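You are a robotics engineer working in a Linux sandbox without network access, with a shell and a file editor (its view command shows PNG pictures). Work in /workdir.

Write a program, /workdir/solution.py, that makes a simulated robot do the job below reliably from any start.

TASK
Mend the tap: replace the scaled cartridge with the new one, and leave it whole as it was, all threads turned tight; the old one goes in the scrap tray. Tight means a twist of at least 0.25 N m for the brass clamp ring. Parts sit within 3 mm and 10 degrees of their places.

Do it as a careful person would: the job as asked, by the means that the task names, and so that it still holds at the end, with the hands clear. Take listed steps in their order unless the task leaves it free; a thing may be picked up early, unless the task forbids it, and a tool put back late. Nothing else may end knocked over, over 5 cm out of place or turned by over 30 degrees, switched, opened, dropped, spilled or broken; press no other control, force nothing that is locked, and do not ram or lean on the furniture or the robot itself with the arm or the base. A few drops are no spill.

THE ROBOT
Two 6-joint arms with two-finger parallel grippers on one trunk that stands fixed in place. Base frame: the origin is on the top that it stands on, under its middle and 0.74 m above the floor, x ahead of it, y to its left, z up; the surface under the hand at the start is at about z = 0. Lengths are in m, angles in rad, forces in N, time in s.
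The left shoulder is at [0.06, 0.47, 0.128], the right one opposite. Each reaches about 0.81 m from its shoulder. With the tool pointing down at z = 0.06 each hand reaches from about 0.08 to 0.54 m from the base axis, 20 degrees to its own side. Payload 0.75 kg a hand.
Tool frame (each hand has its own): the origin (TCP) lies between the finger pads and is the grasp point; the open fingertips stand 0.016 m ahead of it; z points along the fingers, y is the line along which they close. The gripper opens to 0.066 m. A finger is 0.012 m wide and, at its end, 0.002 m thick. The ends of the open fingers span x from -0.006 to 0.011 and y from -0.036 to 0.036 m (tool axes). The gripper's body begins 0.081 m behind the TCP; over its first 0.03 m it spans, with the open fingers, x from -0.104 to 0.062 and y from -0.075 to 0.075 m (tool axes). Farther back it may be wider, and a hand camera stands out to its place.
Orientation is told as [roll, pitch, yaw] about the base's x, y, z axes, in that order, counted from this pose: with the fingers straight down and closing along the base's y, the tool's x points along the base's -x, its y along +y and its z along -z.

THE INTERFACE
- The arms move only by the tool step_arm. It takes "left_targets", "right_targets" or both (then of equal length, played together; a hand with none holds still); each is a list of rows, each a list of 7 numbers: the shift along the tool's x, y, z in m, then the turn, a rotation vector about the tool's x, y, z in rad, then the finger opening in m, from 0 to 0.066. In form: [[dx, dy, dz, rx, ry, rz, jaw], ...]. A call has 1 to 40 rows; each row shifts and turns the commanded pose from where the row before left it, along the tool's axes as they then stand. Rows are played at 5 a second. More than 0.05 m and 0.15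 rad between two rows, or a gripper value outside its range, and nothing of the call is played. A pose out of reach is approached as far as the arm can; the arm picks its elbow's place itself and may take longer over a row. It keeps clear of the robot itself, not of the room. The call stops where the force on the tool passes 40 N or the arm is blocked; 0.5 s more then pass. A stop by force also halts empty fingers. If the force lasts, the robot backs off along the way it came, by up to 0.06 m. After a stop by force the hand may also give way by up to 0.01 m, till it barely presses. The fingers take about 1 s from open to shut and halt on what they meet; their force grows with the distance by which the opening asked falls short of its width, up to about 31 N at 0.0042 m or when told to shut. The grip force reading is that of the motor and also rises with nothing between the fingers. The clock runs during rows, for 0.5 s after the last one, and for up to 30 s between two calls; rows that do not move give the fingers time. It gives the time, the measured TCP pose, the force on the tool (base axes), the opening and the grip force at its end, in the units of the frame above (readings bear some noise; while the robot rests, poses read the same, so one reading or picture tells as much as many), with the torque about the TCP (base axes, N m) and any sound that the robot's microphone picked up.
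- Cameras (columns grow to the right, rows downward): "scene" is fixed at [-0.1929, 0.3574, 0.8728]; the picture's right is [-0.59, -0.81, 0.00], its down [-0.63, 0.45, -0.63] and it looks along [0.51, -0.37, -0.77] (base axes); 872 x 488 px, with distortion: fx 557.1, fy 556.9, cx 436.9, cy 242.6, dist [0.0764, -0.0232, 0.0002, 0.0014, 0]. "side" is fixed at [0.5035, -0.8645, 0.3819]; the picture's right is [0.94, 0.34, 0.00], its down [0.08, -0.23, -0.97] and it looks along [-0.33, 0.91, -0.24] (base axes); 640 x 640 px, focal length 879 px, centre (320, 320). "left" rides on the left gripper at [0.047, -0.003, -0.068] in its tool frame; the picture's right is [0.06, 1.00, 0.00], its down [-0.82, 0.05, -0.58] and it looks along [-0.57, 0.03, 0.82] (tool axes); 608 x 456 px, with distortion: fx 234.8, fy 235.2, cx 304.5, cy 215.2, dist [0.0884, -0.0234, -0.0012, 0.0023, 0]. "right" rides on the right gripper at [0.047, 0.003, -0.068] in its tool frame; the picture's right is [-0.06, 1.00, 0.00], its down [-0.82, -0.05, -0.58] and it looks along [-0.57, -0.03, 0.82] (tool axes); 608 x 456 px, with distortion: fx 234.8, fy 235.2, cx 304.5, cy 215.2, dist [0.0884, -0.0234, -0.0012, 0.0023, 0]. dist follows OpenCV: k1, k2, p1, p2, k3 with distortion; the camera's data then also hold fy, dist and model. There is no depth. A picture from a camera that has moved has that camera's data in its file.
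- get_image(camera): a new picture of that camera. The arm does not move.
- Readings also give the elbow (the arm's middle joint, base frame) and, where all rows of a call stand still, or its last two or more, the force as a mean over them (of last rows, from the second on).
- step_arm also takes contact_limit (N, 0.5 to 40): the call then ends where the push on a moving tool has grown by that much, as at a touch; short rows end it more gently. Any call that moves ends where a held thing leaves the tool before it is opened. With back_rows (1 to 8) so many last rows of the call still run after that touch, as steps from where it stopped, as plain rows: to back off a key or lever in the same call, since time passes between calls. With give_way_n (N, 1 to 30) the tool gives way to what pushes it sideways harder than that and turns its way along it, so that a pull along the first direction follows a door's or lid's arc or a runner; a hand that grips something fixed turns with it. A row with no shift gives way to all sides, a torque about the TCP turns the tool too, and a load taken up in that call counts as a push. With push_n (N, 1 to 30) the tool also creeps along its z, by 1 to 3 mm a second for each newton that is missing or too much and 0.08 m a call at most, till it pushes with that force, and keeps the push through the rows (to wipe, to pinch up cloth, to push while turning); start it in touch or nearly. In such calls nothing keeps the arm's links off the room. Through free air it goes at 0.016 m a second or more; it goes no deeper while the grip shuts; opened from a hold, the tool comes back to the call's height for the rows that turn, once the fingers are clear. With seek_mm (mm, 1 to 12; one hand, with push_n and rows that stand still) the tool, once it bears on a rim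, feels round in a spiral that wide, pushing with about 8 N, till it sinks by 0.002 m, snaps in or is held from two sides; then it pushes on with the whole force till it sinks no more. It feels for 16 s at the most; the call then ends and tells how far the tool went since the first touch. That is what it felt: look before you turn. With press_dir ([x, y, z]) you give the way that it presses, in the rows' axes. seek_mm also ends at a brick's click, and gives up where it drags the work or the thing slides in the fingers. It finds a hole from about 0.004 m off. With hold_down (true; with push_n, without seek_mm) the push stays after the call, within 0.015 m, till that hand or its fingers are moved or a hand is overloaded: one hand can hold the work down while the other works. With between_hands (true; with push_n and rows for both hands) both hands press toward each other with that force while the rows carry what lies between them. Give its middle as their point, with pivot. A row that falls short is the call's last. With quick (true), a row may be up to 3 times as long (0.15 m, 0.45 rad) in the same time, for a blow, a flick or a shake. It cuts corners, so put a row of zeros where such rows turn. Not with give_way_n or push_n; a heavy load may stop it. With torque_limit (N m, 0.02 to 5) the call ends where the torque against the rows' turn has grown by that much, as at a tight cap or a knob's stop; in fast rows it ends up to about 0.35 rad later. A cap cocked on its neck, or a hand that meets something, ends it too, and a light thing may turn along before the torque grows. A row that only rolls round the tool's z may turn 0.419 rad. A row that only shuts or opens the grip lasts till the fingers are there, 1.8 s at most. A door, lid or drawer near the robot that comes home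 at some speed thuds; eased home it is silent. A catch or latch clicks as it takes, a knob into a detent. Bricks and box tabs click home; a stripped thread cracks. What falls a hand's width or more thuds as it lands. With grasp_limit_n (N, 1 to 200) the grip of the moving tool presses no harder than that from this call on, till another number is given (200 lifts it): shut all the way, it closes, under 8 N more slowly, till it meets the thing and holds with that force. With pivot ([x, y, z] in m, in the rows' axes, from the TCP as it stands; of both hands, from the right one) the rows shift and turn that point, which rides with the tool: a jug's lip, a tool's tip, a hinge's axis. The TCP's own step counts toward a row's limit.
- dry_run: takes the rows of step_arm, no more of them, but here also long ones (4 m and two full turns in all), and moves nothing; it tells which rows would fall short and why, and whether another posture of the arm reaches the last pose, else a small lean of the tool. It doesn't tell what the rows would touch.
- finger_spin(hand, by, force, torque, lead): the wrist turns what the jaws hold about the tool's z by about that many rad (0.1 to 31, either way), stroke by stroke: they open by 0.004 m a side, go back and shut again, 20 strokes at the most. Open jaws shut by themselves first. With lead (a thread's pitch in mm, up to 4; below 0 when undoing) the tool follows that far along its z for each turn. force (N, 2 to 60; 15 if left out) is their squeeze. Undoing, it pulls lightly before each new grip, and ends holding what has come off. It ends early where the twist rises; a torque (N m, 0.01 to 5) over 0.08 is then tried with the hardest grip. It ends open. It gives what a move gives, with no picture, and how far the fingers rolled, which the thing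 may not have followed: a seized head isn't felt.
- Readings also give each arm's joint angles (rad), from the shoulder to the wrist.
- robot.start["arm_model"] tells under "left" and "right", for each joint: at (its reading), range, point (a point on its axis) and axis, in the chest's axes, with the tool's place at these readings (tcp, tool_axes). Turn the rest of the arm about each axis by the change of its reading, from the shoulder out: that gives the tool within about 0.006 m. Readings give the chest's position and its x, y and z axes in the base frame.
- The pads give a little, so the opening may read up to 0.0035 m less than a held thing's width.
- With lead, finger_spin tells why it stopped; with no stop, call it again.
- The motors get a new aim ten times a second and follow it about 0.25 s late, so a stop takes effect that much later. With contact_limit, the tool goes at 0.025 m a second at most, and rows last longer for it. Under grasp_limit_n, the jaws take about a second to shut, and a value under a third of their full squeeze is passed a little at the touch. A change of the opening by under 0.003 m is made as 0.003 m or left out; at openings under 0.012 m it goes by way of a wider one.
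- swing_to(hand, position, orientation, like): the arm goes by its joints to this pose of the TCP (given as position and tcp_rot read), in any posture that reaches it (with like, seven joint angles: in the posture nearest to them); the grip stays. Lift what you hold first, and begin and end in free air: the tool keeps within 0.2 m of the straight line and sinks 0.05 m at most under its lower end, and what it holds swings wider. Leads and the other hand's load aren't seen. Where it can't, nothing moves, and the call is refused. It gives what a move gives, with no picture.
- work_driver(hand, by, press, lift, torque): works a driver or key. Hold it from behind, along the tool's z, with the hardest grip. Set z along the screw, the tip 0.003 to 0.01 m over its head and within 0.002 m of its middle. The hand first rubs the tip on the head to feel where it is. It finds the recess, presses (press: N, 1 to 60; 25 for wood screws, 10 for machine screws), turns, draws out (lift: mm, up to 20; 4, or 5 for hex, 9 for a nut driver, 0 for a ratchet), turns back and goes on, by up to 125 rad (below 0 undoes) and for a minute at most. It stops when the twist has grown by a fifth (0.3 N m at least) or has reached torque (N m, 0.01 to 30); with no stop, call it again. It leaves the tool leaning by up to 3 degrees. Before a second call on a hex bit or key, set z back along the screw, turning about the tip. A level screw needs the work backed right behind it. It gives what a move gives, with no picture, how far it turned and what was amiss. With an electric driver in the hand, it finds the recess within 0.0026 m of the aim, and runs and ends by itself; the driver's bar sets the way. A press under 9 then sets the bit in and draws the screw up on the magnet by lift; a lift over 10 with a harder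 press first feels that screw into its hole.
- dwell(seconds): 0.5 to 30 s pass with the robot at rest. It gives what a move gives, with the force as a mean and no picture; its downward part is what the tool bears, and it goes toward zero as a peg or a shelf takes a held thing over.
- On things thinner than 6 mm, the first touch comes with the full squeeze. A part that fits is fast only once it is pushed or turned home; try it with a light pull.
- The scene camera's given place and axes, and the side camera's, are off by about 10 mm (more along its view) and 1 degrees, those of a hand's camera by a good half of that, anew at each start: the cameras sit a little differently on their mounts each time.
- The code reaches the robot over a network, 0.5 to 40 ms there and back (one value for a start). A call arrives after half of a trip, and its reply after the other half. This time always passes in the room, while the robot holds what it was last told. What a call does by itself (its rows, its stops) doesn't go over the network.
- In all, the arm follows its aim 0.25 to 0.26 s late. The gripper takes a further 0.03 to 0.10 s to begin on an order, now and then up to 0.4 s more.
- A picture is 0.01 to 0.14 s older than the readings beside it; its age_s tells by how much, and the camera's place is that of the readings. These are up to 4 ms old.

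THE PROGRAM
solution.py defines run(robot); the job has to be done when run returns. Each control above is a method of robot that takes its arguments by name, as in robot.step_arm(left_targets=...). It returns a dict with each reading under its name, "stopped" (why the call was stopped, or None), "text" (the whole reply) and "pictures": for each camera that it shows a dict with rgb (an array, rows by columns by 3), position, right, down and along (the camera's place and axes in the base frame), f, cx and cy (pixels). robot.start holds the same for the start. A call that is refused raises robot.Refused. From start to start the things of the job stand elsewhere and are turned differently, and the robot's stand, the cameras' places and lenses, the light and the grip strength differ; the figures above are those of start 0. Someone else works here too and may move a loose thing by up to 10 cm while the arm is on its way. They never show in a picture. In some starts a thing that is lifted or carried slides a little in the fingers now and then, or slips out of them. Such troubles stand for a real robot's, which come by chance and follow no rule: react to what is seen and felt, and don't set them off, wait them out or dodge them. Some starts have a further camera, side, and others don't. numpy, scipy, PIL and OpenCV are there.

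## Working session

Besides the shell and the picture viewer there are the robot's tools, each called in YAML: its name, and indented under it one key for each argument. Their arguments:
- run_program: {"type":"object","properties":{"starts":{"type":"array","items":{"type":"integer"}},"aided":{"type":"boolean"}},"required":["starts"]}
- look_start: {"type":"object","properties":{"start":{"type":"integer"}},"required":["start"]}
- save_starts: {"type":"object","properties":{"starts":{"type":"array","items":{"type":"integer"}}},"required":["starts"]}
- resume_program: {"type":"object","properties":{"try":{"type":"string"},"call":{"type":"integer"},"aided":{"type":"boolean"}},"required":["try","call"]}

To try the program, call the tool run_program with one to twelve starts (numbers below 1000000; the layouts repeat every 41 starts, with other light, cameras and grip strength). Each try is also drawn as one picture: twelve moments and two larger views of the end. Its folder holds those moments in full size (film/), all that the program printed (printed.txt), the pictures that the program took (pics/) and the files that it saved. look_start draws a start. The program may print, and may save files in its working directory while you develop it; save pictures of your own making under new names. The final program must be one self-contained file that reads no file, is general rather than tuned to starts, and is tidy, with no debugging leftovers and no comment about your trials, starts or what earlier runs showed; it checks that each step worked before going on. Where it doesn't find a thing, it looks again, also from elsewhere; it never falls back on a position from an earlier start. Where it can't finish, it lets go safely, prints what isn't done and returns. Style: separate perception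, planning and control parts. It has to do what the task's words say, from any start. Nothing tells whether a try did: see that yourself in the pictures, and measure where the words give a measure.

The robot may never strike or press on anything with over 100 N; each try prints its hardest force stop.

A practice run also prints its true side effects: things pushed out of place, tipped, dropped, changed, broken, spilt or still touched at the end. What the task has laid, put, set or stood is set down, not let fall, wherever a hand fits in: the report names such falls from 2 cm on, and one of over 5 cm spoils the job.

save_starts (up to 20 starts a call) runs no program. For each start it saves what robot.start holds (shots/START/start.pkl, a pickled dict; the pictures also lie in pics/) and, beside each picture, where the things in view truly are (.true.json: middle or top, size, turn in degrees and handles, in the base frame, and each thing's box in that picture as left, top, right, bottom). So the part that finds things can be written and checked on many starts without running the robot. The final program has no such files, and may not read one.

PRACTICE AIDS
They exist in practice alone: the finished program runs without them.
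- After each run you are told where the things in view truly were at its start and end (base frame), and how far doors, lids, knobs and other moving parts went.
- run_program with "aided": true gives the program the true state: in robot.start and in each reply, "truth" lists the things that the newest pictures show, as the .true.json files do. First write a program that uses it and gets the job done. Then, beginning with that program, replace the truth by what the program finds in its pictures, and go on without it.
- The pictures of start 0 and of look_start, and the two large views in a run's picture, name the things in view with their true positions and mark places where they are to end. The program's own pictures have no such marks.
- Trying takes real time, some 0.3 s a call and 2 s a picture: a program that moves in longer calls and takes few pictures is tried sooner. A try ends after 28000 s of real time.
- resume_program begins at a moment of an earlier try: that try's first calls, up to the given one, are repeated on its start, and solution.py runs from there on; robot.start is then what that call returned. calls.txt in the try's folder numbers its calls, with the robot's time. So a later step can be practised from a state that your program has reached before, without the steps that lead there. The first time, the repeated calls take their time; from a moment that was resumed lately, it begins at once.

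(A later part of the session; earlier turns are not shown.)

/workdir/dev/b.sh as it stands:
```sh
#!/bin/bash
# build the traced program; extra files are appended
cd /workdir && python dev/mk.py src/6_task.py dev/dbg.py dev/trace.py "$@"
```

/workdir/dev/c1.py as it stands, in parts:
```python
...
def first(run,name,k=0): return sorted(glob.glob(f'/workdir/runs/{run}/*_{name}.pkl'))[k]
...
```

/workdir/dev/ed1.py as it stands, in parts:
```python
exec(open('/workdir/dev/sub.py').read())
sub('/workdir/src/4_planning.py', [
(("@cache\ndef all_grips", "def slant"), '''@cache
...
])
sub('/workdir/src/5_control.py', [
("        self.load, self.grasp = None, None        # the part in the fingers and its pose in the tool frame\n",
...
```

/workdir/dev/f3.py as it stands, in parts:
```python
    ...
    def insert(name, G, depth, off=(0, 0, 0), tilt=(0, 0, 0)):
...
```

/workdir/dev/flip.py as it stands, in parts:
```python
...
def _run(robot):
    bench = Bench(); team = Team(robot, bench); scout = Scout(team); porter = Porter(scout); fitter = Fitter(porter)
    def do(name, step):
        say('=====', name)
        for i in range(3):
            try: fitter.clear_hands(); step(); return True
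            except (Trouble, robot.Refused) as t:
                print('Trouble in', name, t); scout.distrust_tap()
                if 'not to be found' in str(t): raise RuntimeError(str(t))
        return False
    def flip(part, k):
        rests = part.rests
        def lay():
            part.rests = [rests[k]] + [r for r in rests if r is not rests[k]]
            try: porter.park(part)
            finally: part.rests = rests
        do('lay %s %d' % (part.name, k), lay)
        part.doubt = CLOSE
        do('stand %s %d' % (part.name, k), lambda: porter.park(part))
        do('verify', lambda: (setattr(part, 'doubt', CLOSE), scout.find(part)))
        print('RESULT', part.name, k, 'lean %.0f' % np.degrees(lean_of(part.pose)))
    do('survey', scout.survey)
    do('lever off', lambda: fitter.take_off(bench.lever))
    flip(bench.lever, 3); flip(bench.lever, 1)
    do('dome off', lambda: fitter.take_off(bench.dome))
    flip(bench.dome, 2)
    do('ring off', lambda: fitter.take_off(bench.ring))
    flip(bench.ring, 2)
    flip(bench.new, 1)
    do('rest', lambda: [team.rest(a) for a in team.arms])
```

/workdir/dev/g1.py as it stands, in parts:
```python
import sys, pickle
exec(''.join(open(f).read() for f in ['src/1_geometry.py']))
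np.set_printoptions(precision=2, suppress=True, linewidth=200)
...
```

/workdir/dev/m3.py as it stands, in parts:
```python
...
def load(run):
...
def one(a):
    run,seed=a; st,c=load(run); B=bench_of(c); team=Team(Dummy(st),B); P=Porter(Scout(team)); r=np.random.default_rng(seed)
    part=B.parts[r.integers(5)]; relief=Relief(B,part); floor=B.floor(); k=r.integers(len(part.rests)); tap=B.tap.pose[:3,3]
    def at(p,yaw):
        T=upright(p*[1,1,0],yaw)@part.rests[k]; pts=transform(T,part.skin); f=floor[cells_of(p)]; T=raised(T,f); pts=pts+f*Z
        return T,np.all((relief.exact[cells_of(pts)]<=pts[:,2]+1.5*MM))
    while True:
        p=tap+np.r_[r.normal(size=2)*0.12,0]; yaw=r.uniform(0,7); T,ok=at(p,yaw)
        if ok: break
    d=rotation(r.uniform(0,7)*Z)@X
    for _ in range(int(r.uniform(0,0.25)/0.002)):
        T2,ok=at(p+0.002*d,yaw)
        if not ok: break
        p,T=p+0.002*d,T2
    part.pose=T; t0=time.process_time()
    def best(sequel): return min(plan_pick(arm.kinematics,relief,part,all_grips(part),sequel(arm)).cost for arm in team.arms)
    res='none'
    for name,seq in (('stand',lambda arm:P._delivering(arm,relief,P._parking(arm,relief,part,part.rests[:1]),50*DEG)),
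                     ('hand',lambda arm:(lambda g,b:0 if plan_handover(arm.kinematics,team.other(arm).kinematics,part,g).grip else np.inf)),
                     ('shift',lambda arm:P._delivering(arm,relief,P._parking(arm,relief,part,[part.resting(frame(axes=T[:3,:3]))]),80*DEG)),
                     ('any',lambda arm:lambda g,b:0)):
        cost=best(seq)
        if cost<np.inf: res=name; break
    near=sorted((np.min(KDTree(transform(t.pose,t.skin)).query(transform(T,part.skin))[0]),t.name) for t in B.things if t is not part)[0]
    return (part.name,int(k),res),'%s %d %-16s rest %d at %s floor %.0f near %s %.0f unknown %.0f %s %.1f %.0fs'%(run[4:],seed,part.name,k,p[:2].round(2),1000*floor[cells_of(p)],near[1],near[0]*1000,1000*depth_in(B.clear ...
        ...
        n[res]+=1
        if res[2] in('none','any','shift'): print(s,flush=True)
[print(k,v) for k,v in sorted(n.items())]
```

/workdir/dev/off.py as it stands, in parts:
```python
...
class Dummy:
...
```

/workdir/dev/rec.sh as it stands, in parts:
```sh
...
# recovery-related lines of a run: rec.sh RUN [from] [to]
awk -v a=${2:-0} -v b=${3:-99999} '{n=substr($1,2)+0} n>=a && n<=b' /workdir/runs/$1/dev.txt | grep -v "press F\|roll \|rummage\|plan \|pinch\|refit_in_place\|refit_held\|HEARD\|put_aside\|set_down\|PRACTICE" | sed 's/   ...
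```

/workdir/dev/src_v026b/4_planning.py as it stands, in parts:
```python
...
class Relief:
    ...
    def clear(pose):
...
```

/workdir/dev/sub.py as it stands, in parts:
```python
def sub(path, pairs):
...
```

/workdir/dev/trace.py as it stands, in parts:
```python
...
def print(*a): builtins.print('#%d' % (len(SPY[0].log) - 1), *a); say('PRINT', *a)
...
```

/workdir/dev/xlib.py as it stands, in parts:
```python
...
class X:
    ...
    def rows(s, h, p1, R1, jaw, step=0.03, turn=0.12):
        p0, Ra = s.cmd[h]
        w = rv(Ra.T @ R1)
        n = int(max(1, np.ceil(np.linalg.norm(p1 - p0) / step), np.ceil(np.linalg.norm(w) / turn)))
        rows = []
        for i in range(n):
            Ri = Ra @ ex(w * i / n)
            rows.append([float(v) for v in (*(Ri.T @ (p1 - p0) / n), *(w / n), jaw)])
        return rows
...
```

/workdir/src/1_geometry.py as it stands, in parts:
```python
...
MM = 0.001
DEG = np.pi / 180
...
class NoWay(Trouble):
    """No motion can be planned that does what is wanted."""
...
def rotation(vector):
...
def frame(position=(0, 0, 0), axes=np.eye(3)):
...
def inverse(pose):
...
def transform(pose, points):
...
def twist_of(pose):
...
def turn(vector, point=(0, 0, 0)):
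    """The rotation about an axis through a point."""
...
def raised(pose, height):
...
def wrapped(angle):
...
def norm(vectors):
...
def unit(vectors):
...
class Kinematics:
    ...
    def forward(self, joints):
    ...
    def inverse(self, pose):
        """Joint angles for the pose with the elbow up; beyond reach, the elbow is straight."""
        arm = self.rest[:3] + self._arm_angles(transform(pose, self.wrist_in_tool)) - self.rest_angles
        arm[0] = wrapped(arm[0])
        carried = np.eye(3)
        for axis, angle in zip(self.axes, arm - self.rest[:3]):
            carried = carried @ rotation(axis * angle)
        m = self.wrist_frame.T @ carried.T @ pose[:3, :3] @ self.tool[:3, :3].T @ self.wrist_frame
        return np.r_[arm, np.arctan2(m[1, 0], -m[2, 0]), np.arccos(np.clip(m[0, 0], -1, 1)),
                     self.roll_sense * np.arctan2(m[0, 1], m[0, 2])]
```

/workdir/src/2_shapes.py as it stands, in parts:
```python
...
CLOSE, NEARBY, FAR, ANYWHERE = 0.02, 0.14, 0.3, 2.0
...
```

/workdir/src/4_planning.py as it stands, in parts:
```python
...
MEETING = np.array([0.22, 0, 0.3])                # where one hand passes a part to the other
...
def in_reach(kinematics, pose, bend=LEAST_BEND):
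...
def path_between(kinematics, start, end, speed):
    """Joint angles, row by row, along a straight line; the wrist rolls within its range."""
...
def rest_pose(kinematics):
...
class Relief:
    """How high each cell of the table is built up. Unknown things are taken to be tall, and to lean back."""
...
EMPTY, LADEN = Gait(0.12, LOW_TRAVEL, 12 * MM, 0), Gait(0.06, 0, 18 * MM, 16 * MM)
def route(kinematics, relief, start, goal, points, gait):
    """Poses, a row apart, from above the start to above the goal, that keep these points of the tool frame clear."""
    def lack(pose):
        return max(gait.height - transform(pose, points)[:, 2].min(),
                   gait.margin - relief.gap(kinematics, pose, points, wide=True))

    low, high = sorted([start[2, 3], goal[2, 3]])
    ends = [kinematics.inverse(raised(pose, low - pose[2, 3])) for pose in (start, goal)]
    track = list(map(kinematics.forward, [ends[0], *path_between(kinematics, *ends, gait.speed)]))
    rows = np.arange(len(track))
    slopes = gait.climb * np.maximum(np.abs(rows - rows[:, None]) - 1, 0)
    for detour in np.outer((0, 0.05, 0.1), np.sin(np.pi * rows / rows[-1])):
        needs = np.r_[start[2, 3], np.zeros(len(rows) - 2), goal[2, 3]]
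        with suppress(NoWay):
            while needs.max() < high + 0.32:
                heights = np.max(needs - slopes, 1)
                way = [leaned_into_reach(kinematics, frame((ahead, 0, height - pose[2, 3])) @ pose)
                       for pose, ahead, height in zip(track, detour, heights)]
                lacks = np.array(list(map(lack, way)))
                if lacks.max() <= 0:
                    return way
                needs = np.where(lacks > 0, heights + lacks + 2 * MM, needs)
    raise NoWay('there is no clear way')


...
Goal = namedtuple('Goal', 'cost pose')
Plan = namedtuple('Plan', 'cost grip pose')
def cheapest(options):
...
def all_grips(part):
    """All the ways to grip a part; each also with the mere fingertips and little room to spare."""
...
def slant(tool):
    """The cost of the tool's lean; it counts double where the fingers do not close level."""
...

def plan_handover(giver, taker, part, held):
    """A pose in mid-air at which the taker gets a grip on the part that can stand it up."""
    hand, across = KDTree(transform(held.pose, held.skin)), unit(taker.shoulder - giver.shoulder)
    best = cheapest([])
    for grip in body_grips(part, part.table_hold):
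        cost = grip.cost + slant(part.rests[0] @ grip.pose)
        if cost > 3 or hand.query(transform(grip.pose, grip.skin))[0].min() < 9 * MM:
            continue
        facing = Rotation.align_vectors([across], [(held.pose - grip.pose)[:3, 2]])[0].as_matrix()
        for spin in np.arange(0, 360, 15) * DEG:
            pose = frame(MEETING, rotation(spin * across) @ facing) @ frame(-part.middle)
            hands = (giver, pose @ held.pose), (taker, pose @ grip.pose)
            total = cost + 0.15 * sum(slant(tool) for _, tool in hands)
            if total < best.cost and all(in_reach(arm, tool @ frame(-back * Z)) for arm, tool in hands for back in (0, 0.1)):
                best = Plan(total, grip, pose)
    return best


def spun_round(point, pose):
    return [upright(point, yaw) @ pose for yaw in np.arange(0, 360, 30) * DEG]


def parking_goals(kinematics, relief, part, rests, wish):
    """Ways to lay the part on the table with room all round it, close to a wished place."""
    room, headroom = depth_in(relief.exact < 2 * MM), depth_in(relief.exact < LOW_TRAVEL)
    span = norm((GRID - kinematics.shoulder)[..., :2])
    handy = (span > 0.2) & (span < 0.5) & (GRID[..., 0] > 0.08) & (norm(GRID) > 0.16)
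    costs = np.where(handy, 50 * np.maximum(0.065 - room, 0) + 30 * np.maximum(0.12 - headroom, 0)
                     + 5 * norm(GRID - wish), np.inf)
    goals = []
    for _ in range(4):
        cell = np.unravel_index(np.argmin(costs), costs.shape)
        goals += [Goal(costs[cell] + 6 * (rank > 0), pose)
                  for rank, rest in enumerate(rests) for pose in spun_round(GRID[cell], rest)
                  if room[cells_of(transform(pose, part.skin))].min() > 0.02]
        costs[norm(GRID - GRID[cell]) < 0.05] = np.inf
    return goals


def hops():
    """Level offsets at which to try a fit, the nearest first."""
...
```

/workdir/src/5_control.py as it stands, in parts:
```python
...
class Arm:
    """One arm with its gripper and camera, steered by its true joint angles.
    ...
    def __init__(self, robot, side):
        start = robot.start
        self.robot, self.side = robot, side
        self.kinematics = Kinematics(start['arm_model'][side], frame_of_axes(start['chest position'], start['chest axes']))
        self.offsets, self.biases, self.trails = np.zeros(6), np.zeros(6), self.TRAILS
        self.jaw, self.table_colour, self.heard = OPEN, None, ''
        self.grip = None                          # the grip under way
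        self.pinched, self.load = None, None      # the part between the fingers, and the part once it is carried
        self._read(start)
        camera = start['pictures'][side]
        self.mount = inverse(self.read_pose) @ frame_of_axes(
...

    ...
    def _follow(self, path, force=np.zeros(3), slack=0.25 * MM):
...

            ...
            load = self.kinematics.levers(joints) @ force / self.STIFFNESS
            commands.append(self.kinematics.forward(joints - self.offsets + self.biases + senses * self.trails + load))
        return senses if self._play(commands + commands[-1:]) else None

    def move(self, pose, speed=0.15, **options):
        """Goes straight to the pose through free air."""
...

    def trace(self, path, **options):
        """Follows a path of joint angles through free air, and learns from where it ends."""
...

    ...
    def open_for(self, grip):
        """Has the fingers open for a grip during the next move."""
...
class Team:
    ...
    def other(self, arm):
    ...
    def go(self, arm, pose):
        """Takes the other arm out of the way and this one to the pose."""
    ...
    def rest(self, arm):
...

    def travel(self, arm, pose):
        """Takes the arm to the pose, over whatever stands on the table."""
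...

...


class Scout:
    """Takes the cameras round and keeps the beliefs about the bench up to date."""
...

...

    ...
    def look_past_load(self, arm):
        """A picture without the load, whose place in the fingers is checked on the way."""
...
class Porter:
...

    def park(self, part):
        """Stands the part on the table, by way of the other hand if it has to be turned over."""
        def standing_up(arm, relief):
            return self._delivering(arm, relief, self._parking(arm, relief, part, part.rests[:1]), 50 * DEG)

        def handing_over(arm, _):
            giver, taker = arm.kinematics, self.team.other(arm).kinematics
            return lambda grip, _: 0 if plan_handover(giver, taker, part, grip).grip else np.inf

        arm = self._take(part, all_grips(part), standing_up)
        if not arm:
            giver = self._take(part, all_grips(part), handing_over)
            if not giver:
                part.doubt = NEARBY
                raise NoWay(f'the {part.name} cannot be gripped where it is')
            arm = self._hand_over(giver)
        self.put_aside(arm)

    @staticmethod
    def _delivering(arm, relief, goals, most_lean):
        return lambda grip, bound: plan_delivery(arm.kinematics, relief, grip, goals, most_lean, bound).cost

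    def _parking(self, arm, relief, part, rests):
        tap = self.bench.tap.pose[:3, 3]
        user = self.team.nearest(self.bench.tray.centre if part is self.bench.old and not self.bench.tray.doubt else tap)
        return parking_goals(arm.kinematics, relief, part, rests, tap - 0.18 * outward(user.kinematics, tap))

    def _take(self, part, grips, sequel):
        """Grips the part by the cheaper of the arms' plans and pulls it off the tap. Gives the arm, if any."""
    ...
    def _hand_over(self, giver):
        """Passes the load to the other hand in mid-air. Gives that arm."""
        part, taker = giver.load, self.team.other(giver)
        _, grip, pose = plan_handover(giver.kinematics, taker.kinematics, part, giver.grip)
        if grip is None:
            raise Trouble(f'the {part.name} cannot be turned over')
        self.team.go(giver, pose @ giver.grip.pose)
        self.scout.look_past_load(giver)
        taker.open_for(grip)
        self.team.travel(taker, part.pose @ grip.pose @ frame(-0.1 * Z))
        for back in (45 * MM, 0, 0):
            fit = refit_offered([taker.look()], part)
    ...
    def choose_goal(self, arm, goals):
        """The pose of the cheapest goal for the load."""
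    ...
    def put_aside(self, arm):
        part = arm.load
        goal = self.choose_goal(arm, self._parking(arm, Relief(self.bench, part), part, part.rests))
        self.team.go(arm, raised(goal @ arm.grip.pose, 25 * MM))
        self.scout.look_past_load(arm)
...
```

```bash
cd /workdir && cp -r src dev/src_v028 && python - <<'E'
exec(open('/workdir/dev/off.py').read())
L=pickle.load(open('/workdir/runs/028_start7/log.pkl','rb')); st=L[0][2]
a=Arm(Dummy(st),'left'); print(np.degrees(a.kinematics.limits).round(0).tolist(), a.kinematics.wrist_in_tool, a.kinematics.links)
for i in (116,119,127,130,131,132,133,134):
    r=L[i][2]
    if isinstance(r,dict) and 'left_joint angles' in r: print(i,np.degrees(r['left_joint angles']).round(0),np.degrees(r['right_joint angles']).round(0))
E
awk '{n=substr($1,2)+0} n>=100 && n<=700' runs/028_start10/dev.txt | grep "=====\|STOP\|offered\|pinch\|RESULT\|refit_held" | sed 's/  */ /g; s/ [0-9.]*s$//' | cut -c1-200 | head -70
```

```text
[[-175.0, 175.0], [-104.0, 70.0], [2.0, 178.0], [-175.0, 175.0], [-105.0, 126.0], [-175.0, 175.0]] [-0.      0.0001 -0.1998] [0.3059 0.3   ]
127 [ 57.  -7.   0. 116. 112.  29. -31.] [ 59.  -6.   0. 114.  96.  31. -83.]
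130 [ 45. -24.   0. 128. 101.  39. -21.] [ 59.  -6.   0. 114.  95.  31. -82.]
131 [ 12. -28.   0.  96.   5. 109.   5.] [ 59.  -6.   0. 114.  95.  31. -82.]
132 [ 13. -28.   0.  98.   5. 107.   5.] [ 59.  -6.   0. 114.  95.  31. -82.]
133 [ 13. -28.   0.  98.   5. 107.   5.] [  73.   -2.    0.  136.  175.   31. -129.]
134 [ 13. -28.   0.  98.   5. 107.   5.] [  73.   -2.    0.  136.  175.   31. -129.]
#108 pinch lever 0.0402 force 30.3
#112 refit_held lever 0.43 moved [-0.1 1.1 0.2] yaw -0.3 tilt 0.6 lean 78.5 yaw 57.7 | true@112 [0.254, -0.009, 0.312] d=[2 2 1] yaw 20.0 tilt 78
#115 refit_offered lever 0.77 moved [ 0.8 -3. 4.1] yaw 0.2 tilt 0.8 lean 79.3 yaw 57.7 | true@115 [0.255, -0.009, 0.317] d=[ 2 -1 0] yaw 18.0 tilt 78
#118 refit_offered lever 0.66 moved [-0.6 0.6 1.3] yaw 0.9 tilt 1.6 lean 79.6 yaw 60.0 | true@118 [0.255, -0.009, 0.318] d=[1 1 0] yaw 18.0 tilt 78
#121 refit_offered lever 0.61 moved [0.4 0.1 1.1] yaw 0.2 tilt 1.2 lean 78.4 yaw 60.3 | true@121 [0.255, -0.009, 0.319] d=[2 0 0] yaw 18.0 tilt 79
#123 pinch lever 0.0414 force 31.1
#132 refit_held lever 0.67 moved [ 0.4 0.5 -0.3] yaw -0.3 tilt 0.5 lean 179.4 yaw -176.3 | true@132 [0.349, -0.044, 0.034] d=[ 2 1 -1] yaw -89.0 tilt 179
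#138 ===== stand lever 3
#163 pinch lever 0.0408 force 31.3
#167 refit_held lever 0.58 moved [ 0.6 -0.2 -0.2] yaw 2.4 tilt 0.3 lean 99.5 yaw 164.7 | true@167 [0.232, -0.008, 0.264] d=[2 1 1] yaw -172.0 tilt 100
#170 refit_offered lever 0.48 moved [-0.7 3.1 -3.1] yaw -1.2 tilt 1.3 lean 100.8 yaw 163.4 | true@170 [0.232, -0.008, 0.262] d=[2 3 0] yaw -172.0 tilt 100
#173 refit_offered lever 0.44 moved [ 0.2 0.4 -0.5] yaw 0.1 tilt 0.7 lean 101.2 yaw 162.9 | true@173 [0.232, -0.008, 0.262] d=[2 3 0] yaw -172.0 tilt 100
#176 refit_offered lever 0.42 moved [-0.1 -0.5 -0.1] yaw 0.0 tilt 0.7 lean 101.7 yaw 163.6 | true@176 [0.232, -0.008, 0.261] d=[2 3 1] yaw -172.0 tilt 100
#178 pinch lever 0.0414 force 30.9
#186 refit_held lever 0.41 moved [ 0.3 -1.1 0.1] yaw 1.4 tilt 0.7 lean 10.4 yaw -28.1 | true@186 [0.127, 0.2, 0.035] d=[0 3 0] yaw -26.0 tilt 10
#195 ===== verify
#209 PRINT RESULT lever 3 lean 14
#209 ===== lay lever 1
#288 ===== stand lever 1
#328 pinch lever 0.0414 force 31.4
#332 refit_held lever 0.48 moved [ 0.1 -0.2 0.3] yaw -0.9 tilt 0.3 lean 10.3 yaw -30.7 | true@332 [0.123, 0.201, 0.035] d=[ 1 2 -1] yaw -30.0 tilt 9
#339 ===== verify
#352 PRINT RESULT lever 1 lean 14
#352 ===== dome off
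#363 pinch dome 0.0546 force 31.3
#381 refit_held dome 0.41 moved [-0.2 0.2 -0.1] yaw -0.1 tilt 0.2 lean 0.3 yaw -30.2 | true@381 [0.228, 0.24, 0.046] d=[ 1 2 -1] yaw -30.0 tilt 0
#391 ===== lay dome 2
#400 pinch dome 0.0564 force 30.8
#404 refit_held dome 0.60 moved [0. 0.1 0.2] yaw -0.0 tilt 0.8 lean 78.6 yaw 81.5 | true@404 [0.223, -0.003, 0.294] d=[ 2 2 -1] yaw 46.0 tilt 79
#407 refit_offered dome 0.58 moved [-0.8 -0.9 1.1] yaw -0.0 tilt 4.0 lean 82.5 yaw 82.6 | true@407 [0.222, -0.002, 0.294] d=[2 0 0] yaw 46.0 tilt 79
#409 refit_offered dome 0.54 moved [-0.3 1.6 0.1] yaw -0.1 tilt 3.5 lean 79.4 yaw 81.1 | true@409 [0.222, -0.002, 0.294] d=[2 2 1] yaw 46.0 tilt 79
#413 refit_offered dome 0.44 moved [-0.5 0.5 -0.3] yaw -0.1 tilt 0.5 lean 79.2 yaw 81.3 | true@413 [0.221, -0.002, 0.295] d=[ 2 2 -1] yaw 46.0 tilt 79
#415 pinch dome 0.0564 force 31.0
#424 refit_held dome 0.49 moved [-0.1 0.4 -0.6] yaw 0.2 tilt 0.2 lean 179.6 yaw 104.1 | true@424 [0.308, -0.046, 0.044] d=[ 2 3 -2] yaw 93.0 tilt 179
#431 ===== stand dome 2
#458 pinch dome 0.0561 force 31.0
#461 STOP step_arm ['right hand out of reach, approached as far as the arm can: row 3 (row 3: joint 6 at its end (1 is at the shoulder); short by 0.021 m and 0.07 rad)']
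#466 refit_held dome 0.43 moved [ 0.2 0. -0.4] yaw 0.0 tilt 0.4 lean 179.9 yaw -114.0 | true@466 [0.31, -0.047, 0.041] d=[ 2 1 -1] yaw 83.0 tilt 178
#499 pinch dome 0.0564 force 30.8
#503 refit_held dome 0.53 moved [ 0.1 -1.2 0.5] yaw 0.1 tilt 0.6 lean 100.0 yaw -6.1 | true@503 [0.217, -0.003, 0.3] d=[2 1 0] yaw 0.0 tilt 99
#506 refit_offered dome 0.51 moved [-0.3 1.2 0.7] yaw 0.4 tilt 1.0 lean 99.1 yaw -5.3 | true@506 [0.218, -0.002, 0.301] d=[1 1 0] yaw 0.0 tilt 99
#511 refit_offered dome 0.49 moved [-0.3 0.8 0.2] yaw -0.1 tilt 1.4 lean 98.7 yaw -7.0 | true@511 [0.218, -0.002, 0.301] d=[1 2 0] yaw 0.0 tilt 99
#516 refit_offered dome 0.39 moved [-0.3 -3.6 -0.1] yaw 0.0 tilt 2.9 lean 96.3 yaw -8.9 | true@516 [0.218, -0.002, 0.301] d=[ 1 -2 0] yaw 0.0 tilt 99
#519 pinch dome 0.0564 force 30.8
#528 refit_held dome 0.49 moved [ 0.5 -0.9 3.6] yaw 4.5 tilt 4.9 lean 3.3 yaw 3.8 | true@528 [0.224, 0.239, 0.051] d=[ 1 2 -1] yaw 32.0 tilt 3
#537 ===== verify
#550 PRINT RESULT dome 2 lean 0
#550 ===== ring off
#560 pinch clamp ring 0.0489 force 30.5
#566 pinch clamp ring 0.0489 force 31.2
#574 pinch clamp ring 0.0495 force 31.0
#583 pinch clamp ring 0.0501 force 30.6
#586 pinch clamp ring 0.0501 force 30.6
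#597 refit_held clamp ring 0.52 moved [ 0.2 -0.6 -0.6] yaw 0.0 tilt 0.4 lean 0.8 yaw 150.2 | true@597 [0.31, 0.191, 0.038] d=[ 0 2 -1] yaw 6.0 tilt 0
#605 ===== lay clamp ring 2
#617 pinch clamp ring 0.0492 force 30.6
#619 STOP step_arm ['left hand out of reach, approached as far as the arm can: row 38 (row 38: joint 6 at its end (1 is at the shoulder); short by 0.006 m and 0.105 rad)']
#624 refit_held clamp ring 0.46 moved [-0.8 0.3 0.6] yaw 0.1 tilt 1.1 lean 1.6 yaw 150.3 | true@624 [0.309, 0.192, 0.036] d=[ 1 2 -1] yaw 6.0 tilt 0
#652 pinch clamp ring 0.0489 force 31.4
#655 refit_held clamp ring 0.65 moved [-0.6 0.9 1. ] yaw -1.0 tilt 1.5 lean 79.3 yaw -116.5 | true@655 [0.217, 0.0, 0.299] d=[2 1 0] yaw 135.0 tilt 80
#658 refit_offered clamp ring 0.56 moved [-0.1 -2.2 0.6] yaw 0.1 tilt 2.7 lean 82.0 yaw -116.9 | true@658 [0.216, 0.001, 0.299] d=[ 3 -2 1] yaw 135.0 tilt 80
#660 refit_offered clamp ring 0.52 moved [0.1 0.8 0.6] yaw 0.0 tilt 0.6 lean 81.6 yaw -116.5 | true@660 [0.216, 0.001, 0.299] d=[ 3 -1 1] yaw 135.0 tilt 80
#663 refit_offered clamp ring 0.40 moved [-0.1 0.8 -0.3] yaw 0.3 tilt 1.9 lean 79.7 yaw -116.4 | true@663 [0.216, 0.001, 0.299] d=[3 0 1] yaw 135.0 tilt 80
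#667 pinch clamp ring 0.0489 force 30.8
#670 ===== stand clamp ring 2
#670 ===== verify
#670 PRINT RESULT clamp ring 2 lean 80
#670 ===== lay new cartridge 1
#670 ===== stand new cartridge 1
#670 ===== verify
```

View /workdir/runs/028_start10/film.png

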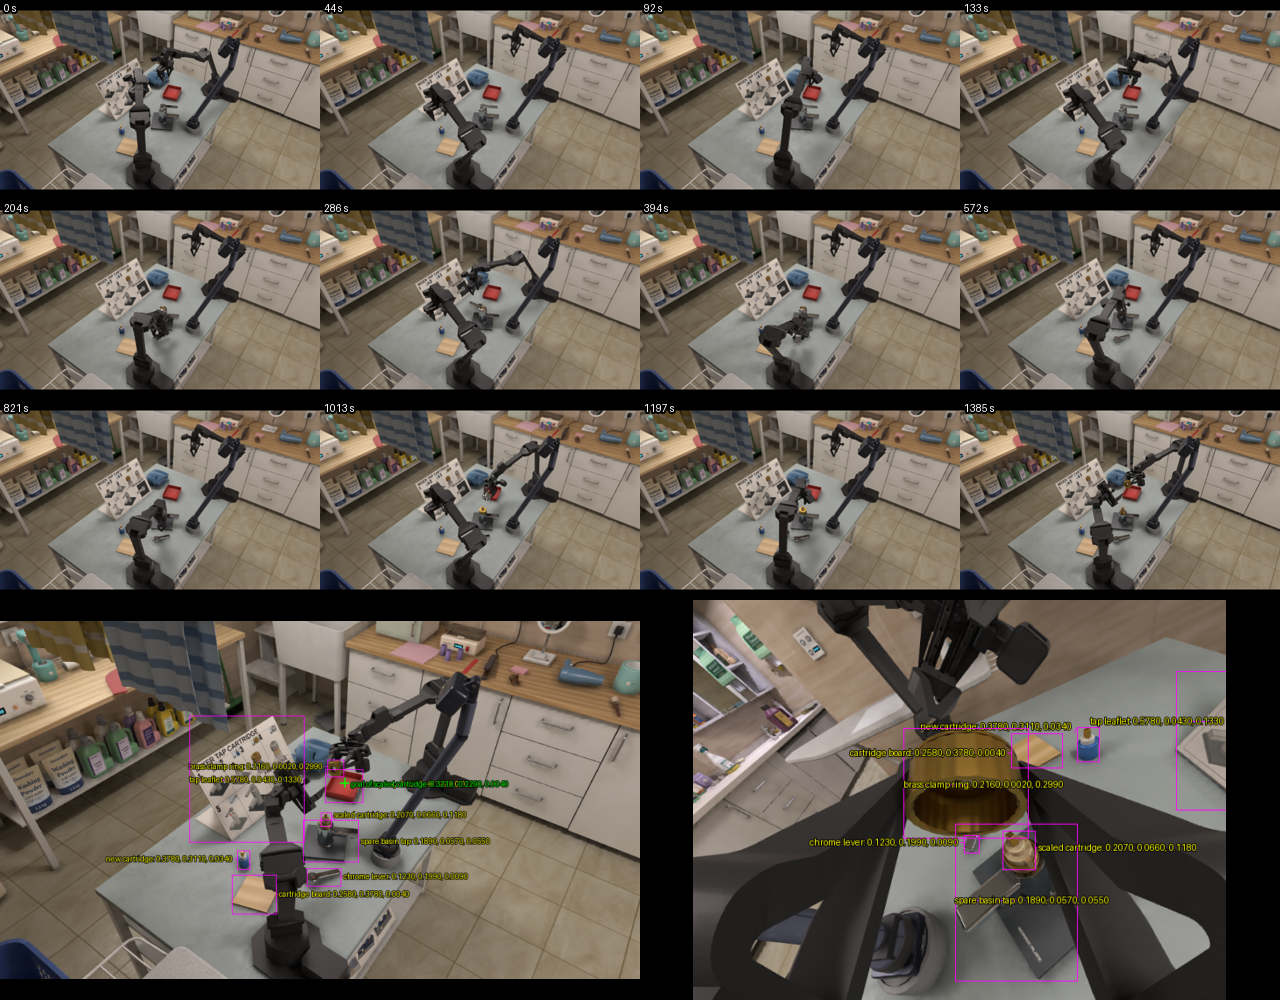

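```bash
cd /workdir && python - <<'E'
import sys; sys.path.insert(0,'dev')
from sub import sub
sub('src/1_geometry.py',[
("""                     self.roll_sense * np.arctan2(m[0, 1], m[0, 2])]
""","""                     self.roll_sense * np.arctan2(m[0, 1], m[0, 2])]

    def like(self, pose, joints):
        \"\"\"The joint angles for the pose that are closest to the given ones, even past a half turn.\"\"\"
        return joints + wrapped(self.inverse(pose) - joints)
""")])
sub('src/4_planning.py',[
('''    """Poses, a row apart, from above the start to above the goal, that keep these points of the tool frame clear."""''',
 '''    """Joint angles, row by row, from above the start to above the goal, that keep these points of the tool frame clear."""'''),
("""    ends = [kinematics.inverse(raised(pose, low - pose[2, 3])) for pose in (start, goal)]
    track = list(map(kinematics.forward, [ends[0], *path_between(kinematics, *ends, gait.speed)]))
""","""    ends = [kinematics.like(raised(pose, low - pose[2, 3]), kinematics.inverse(pose)) for pose in (start, goal)]
    path = [ends[0], *path_between(kinematics, *ends, gait.speed)]
    track = list(map(kinematics.forward, path))
"""),
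("""                    return way
""","""                    return list(map(kinematics.like, way, path))
"""),
(("def plan_handover(","def spun_round("),
'''def plan_handover(giver, taker, part, held, takes):
    """A pose in mid-air at which the taker gets a grip on the part; its choices are plans, the cheapest first."""
    hand, across = KDTree(transform(held.pose, held.skin)), unit(taker.shoulder - giver.shoulder)
    best = cheapest([])
    for cost, grip, _ in takes:
        if cost >= best.cost or hand.query(transform(grip.pose, grip.skin), distance_upper_bound=9 * MM)[0].min() < 1:
            continue
        facing = Rotation.align_vectors([across], [(held.pose - grip.pose)[:3, 2]])[0].as_matrix()
        for spin in np.arange(0, 360, 15) * DEG:
            pose = frame(MEETING, rotation(spin * across) @ facing) @ frame(-part.middle)
            hands = (giver, pose @ held.pose), (taker, pose @ grip.pose)
            total = cost + 0.15 * sum(slant(tool) for _, tool in hands)
            if total < best.cost and all(in_reach(arm, tool @ frame(-back * Z)) for arm, tool in hands for back in (0, 0.1)):
                best = Plan(total, grip, pose)
    return best


'''),
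("""    return goals


def hops""","""    return goals + [Goal(cost + 8, raised(pose, 8 * MM)) for cost, pose in goals]


def hops"""),
])
sub('src/5_control.py',[
("""        self.grip = None                          # the grip under way
""","""        self.grip = None                          # the grip under way
        self.gate = None                          # the pose by which it has to leave the other hand
"""),
("""            commands.append(self.kinematics.forward(joints - self.offsets + self.biases + senses * self.trails + load))
""","""            command = joints - self.offsets + self.biases + senses * self.trails + load
            commands.append(self.kinematics.forward(np.clip(command, *(self.kinematics.limits + (DEG, -DEG)).T)))
"""),
('''    def trace(self, path, **options):''','''    def swing(self, pose):
        """Goes to the pose by turning all joints evenly, which suits a wide turn of the hand."""
        goal = self.kinematics.inverse(pose)
        self.trace(np.linspace(self.joints, goal, int(np.abs(goal - self.joints).max() / 0.06) + 2)[1:])

    def trace(self, path, **options):'''),
(('''    def travel(self, arm, pose):''','class Scout'),
'''    def meet(self, arm, pose):
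        """Swings the arm from its rest to a little behind a pose in mid-air."""
        self.rest(arm)
        arm.gate = pose @ frame(-0.1 * Z)
        arm.swing(arm.gate)

    def travel(self, arm, pose):
        """Takes the arm to the pose, over whatever stands on the table."""
        kinematics, gait = arm.kinematics, LADEN if arm.load else EMPTY
        if arm.gate is not None:
            gate, arm.gate = arm.gate, None
            arm.swing(gate)
            arm.swing(rest_pose(kinematics))
        first, *way = route(kinematics, Relief(self.bench, arm.load), arm.pose, pose, arm.points, gait)
        for leg in (path_between(kinematics, arm.joints, first, gait.speed), way,
                    path_between(kinematics, way[-1], kinematics.inverse(pose), min(gait.speed, 0.08))):
            step = twist_of(inverse(arm.pose) @ kinematics.forward(leg[-1]))
            if norm(step[:3]) + 0.1 * norm(step[3:]) > 3 * MM:
                arm.trace(leg)


'''),
(('''    def park(self, part):''','''    @staticmethod
    def _delivering'''),
'''    def park(self, part):
        """Stands the part on the table, by way of the other hand if it has to be turned over."""
        def handing_over(arm, _):
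            taker = self.team.other(arm)
            takes = self._takes(taker, part)
            return lambda grip, _: 0.3 * plan_handover(arm.kinematics, taker.kinematics, part, grip, takes).cost

        arm = self._take(part, all_grips(part), lambda arm, relief: self._standing_up(arm, relief, part))
        if not arm:
            giver = self._take(part, all_grips(part), handing_over)
            if not giver:
                part.doubt = NEARBY
                raise NoWay(f'the {part.name} cannot be gripped where it is')
            arm = self._hand_over(giver)
        self.put_aside(arm)

    def _standing_up(self, arm, relief, part):
        goals = [goal for goal in self._parking(arm, relief, part, part.rests[:1]) if goal.cost < 8]
        return self._delivering(arm, relief, goals, 50 * DEG)

    def _takes(self, arm, part):
        """The grips in which the arm could stand the part up, as plans, the cheapest first."""
        sequel = self._standing_up(arm, Relief(self.bench, part), part)
        plans = [Plan(grip.cost + sequel(grip, np.inf), grip, None)
                 for grip in all_grips(part) if grip.cost + slant(part.rests[0] @ grip.pose) < 6]
        return sorted((plan for plan in plans if plan.cost < np.inf), key=lambda plan: plan.cost)

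'''),
("""        _, grip, pose = plan_handover(giver.kinematics, taker.kinematics, part, giver.grip)
""","""        _, grip, pose = plan_handover(giver.kinematics, taker.kinematics, part, giver.grip, self._takes(taker, part))
"""),
("""        self.team.go(giver, pose @ giver.grip.pose)
        self.scout.look_past_load(giver)
        taker.open_for(grip)
        self.team.travel(taker, part.pose @ grip.pose @ frame(-0.1 * Z))
""","""        self.team.meet(giver, pose @ giver.grip.pose)
        giver.move(pose @ giver.grip.pose, LADEN.speed)
        self.scout.look_past_load(giver)
        taker.open_for(grip)
        self.team.meet(taker, part.pose @ grip.pose)
"""),
])
E
grep -n "class Goal\|^Goal\|parking_goals" src/*.py
```

```text
src/4_planning.py:179:Goal = namedtuple('Goal', 'cost pose')
src/4_planning.py:268:def parking_goals(kinematics, relief, part, rests, wish):
src/5_control.py:466:        return parking_goals(arm.kinematics, relief, part, rests, tap - 0.18 * outward(user.kinematics, tap))
```

```bash
cd /workdir && python - <<'E'
import sys; sys.path.insert(0,'dev')
from sub import sub
sub('src/4_planning.py',[("""    return goals + [Goal(cost + 8, raised(pose, 8 * MM)) for cost, pose in goals]
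""","""    return goals
""")])
sub('src/5_control.py',[
("""        goals = [goal for goal in self._parking(arm, relief, part, part.rests[:1]) if goal.cost < 8]
        return self._delivering(arm, relief, goals, 50 * DEG)
""","""        return self._delivering(arm, relief, self._parking(arm, relief, part, part.rests[:1]), 50 * DEG)
"""),
("""        part = arm.load
        goal = self.choose_goal(arm, self._parking(arm, Relief(self.bench, part), part, part.rests))
""","""        \"\"\"Sets the load down where there is room; from a little higher if the fingers are in the way.\"\"\"
        goals = self._parking(arm, Relief(self.bench, arm.load), arm.load, arm.load.rests)
        goal = self.choose_goal(arm, goals + [Goal(cost + 8, raised(pose, 8 * MM)) for cost, pose in goals])
"""),
])
sub('dev/m3.py',[("""('hand',lambda arm:(lambda g,b:0 if plan_handover(arm.kinematics,team.other(arm).kinematics,part,g).grip else np.inf)),""",
"""('hand',lambda arm:(lambda takes:lambda g,b:0.3*plan_handover(arm.kinematics,team.other(arm).kinematics,part,g,takes).cost)(P._takes(team.other(arm),part))),"""),
("if res[2] in('none','any','shift')","if res[2] in('none','any','shift') or int(s.split()[-1][:-1])>15")])
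E
time timeout 570 python dev/m3.py 20
```

```text
start1 1 clamp ring       rest 1 at [0.33 0.11] floor 0 near tap 3 unknown 66 hand 0.9 18s
start1 4 dome             rest 2 at [0.22 0.2 ] floor 8 near board 1 unknown 136 hand 1.5 40s
start1 5 dome             rest 2 at [0.14 0.03] floor 0 near tap 2 unknown 56 hand 1.3 21s
start1 6 clamp ring       rest 1 at [0.08 0.06] floor 0 near lever 2 unknown 20 hand 1.9 17s
start1 9 clamp ring       rest 2 at [ 0.29 -0.15] floor 0 near scrap tray 4 unknown 112 hand 1.4 21s
start1 10 dome             rest 2 at [ 0.31 -0.06] floor 0 near tap 4 unknown 88 hand 1.1 36s
start1 14 new cartridge    rest 1 at [ 0.12 -0.27] floor 0 near scrap tray 77 unknown 48 hand 2.0 31s
start1 16 clamp ring       rest 1 at [0.34 0.17] floor 0 near board 35 unknown 56 hand 1.0 18s
start1 17 dome             rest 2 at [ 0.31 -0.  ] floor 12 near tap 0 unknown 92 hand 1.3 23s
start7 100 dome             rest 2 at [0.24 0.11] floor 12 near tap 1 unknown 160 hand 1.6 34s
start7 101 scaled cartridge rest 1 at [0.38 0.06] floor 0 near tap 75 unknown 4 hand 1.7 25s
start7 104 dome             rest 2 at [0.27 0.13] floor 0 near tap 1 unknown 138 hand 1.5 37s
start7 105 scaled cartridge rest 1 at [0.33 0.26] floor 0 near clamp ring 6 unknown 84 hand 3.7 25s
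start7 106 clamp ring       rest 2 at [0.21 0.1 ] floor 12 near tap 1 unknown 161 hand 2.1 16s
start7 107 new cartridge    rest 1 at [0.05 0.11] floor 0 near lever 5 unknown 42 hand 3.7 30s
start7 110 clamp ring       rest 2 at [0.29 0.21] floor 0 near dome 19 unknown 123 hand 1.5 28s
start7 114 new cartridge    rest 1 at [ 0.21 -0.12] floor 0 near scrap tray 4 unknown 167 none inf 30s
start7 115 dome             rest 2 at [ 0.19 -0.05] floor 12 near tap 1 unknown 121 hand 1.2 22s
start7 117 new cartridge    rest 1 at [ 0.13 -0.03] floor 12 near tap 1 unknown 50 hand 1.9 30s
start7 119 clamp ring       rest 2 at [0.03 0.09] floor 0 near lever 24 unknown 12 hand 2.6 16s
start10 200 new cartridge    rest 1 at [0.32 0.12] floor 0 near tap 25 unknown 135 hand 2.0 30s
start10 202 new cartridge    rest 0 at [0.06 0.03] floor 0 near tap 14 unknown 4 none inf 33s
start10 205 clamp ring       rest 2 at [0.42 0.3 ] floor 0 near new cartridge 4 unknown 24 hand 2.0 19s
start10 210 scaled cartridge rest 1 at [0.28 0.19] floor 0 near clamp ring 4 unknown 180 hand 2.1 24s
start10 212 new cartridge    rest 1 at [0.05 0.25] floor 0 near dome 39 unknown 96 hand 1.9 31s
start10 213 new cartridge    rest 1 at [ 0.27 -0.11] floor 0 near scrap tray 10 unknown 167 hand 2.0 30s
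start10 218 clamp ring       rest 2 at [ 0.13 -0.14] floor 0 near tap 87 unknown 86 hand 1.1 33s
start11 304 dome             rest 1 at [ 0.19 -0.13] floor 12 near tap 1 unknown 157 hand 3.4 18s
start11 305 scaled cartridge rest 1 at [0.15 0.1 ] floor 0 near new cartridge 6 unknown 73 hand 2.0 28s
start11 308 dome             rest 2 at [ 0.27 -0.11] floor 12 near tap 1 unknown 136 hand 1.6 27s
start11 309 clamp ring       rest 0 at [-0.1  -0.05] floor 0 near lever 131 unknown 4 none inf 18s
start11 312 new cartridge    rest 1 at [0.07 0.03] floor 0 near tap 23 unknown 4 none inf 29s
start11 314 clamp ring       rest 2 at [-0.   -0.14] floor 0 near lever 5 unknown 68 hand 1.5 26s
real	9m30.015s
user	0m0.380s
sys	0m0.106s
```

```bash
cd /workdir && pkill -f dev/m3.py; python - <<'E'
import sys; sys.path.insert(0,'dev')
from sub import sub
sub('src/4_planning.py',[
(("def plan_handover(","        facing = "),
'''@cache
def standing_grips(part):
    """The grips in which a part can be stood on the table, the cheapest first."""
    grips = [grip._replace(cost=grip.cost + slant(part.rests[0] @ grip.pose)) for grip in all_grips(part)]
    return sorted((grip for grip in grips
                   if grip.cost < 5 and transform(part.rests[0] @ grip.pose, grip.skin)[:, 2].min() > 2.5 * MM),
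                  key=lambda grip: grip.cost)


def plan_handover(giver, taker, part, held):
    """A pose in mid-air at which the taker gets a grip on the part that can stand it up."""
    hand, across = KDTree(transform(held.pose, held.skin)), unit(taker.shoulder - giver.shoulder)
    best = cheapest([])
    for grip in standing_grips(part):
        if grip.cost + 1.5 >= best.cost:
            break
        if np.isfinite(hand.query(transform(grip.pose, grip.skin), distance_upper_bound=9 * MM)[0]).any():
            continue
'''),
("total = cost + 0.15 *","total = grip.cost + 0.15 *")])
sub('src/5_control.py',[
(('''    def park(self, part):''','''    @staticmethod
    def _delivering'''),
'''    def park(self, part):
        """Stands the part on the table, by way of the other hand if it has to be turned over."""
        def standing_up(arm, relief):
            return self._delivering(arm, relief, self._parking(arm, relief, part, part.rests[:1]), 50 * DEG)

        def handing_over(arm, _):
            giver, taker = arm.kinematics, self.team.other(arm).kinematics
            return lambda grip, _: 0 if plan_handover(giver, taker, part, grip).grip else np.inf

        arm = self._take(part, all_grips(part), standing_up)
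        if not arm:
            giver = self._take(part, all_grips(part), handing_over)
            if not giver:
                part.doubt = NEARBY
                raise NoWay(f'the {part.name} cannot be gripped where it is')
            arm = self._hand_over(giver)
        self.put_aside(arm)

'''),
(", giver.grip, self._takes(taker, part))",", giver.grip)")])
sub('dev/m3.py',[("""('hand',lambda arm:(lambda takes:lambda g,b:0.3*plan_handover(arm.kinematics,team.other(arm).kinematics,part,g,takes).cost)(P._takes(team.other(arm),part))),""",
"""('hand',lambda arm:lambda g,b:0 if plan_handover(arm.kinematics,team.other(arm).kinematics,part,g).grip else np.inf),""")])
sub('dev/flip.py',[("            try: porter.park(part)\n            finally: part.rests = rests\n","            standing_grips.cache_clear()\n            try: porter.park(part)\n            finally: part.rests = rests; standing_grips.cache_clear()\n"),
("flip(bench.lever, 3); flip(bench.lever, 1)","flip(bench.lever, 1 + int(robot.start['pictures']['left']['rgb'].sum()) % 2); flip(bench.lever, 3)"),
("        do('lay %s %d' % (part.name, k), lay)\n","        if not do('lay %s %d' % (part.name, k), lay, 1): return\n"),
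("def do(name, step):","def do(name, step, n=3):"),("for i in range(3):","for i in range(n):")])
E
time timeout 400 python dev/m3.py 20
```

```text
start7 114 new cartridge    rest 1 at [ 0.21 -0.12] floor 0 near scrap tray 4 unknown 167 none inf 2s
start10 202 new cartridge    rest 0 at [0.06 0.03] floor 0 near tap 14 unknown 4 none inf 4s
start11 309 clamp ring       rest 0 at [-0.1  -0.05] floor 0 near lever 131 unknown 4 none inf 2s
start11 312 new cartridge    rest 1 at [0.07 0.03] floor 0 near tap 23 unknown 4 none inf 2s
start11 316 new cartridge    rest 1 at [ 0.41 -0.02] floor 0 near tap 107 unknown 4 none inf 2s
('clamp ring', 0, 'none') 1
('clamp ring', 0, 'stand') 4
('clamp ring', 1, 'hand') 3
('clamp ring', 1, 'stand') 2
('clamp ring', 2, 'hand') 8
('dome', 0, 'stand') 3
('dome', 1, 'hand') 1
('dome', 1, 'stand') 1
('dome', 2, 'hand') 10
('lever', 0, 'stand') 3
('lever', 1, 'hand') 2
('lever', 2, 'hand') 4
('lever', 3, 'hand') 5
('new cartridge', 0, 'none') 1
('new cartridge', 0, 'stand') 5
('new cartridge', 1, 'hand') 7
('new cartridge', 1, 'none') 3
('new cartridge', 1, 'stand') 4
('scaled cartridge', 0, 'stand') 4
('scaled cartridge', 1, 'hand') 5
('scaled cartridge', 1, 'stand') 4
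real	0m34.658s
user	1m4.224s
sys	0m1.080s
```

```bash
cd /workdir && dev/b.sh
```

```text
2274 lines
```

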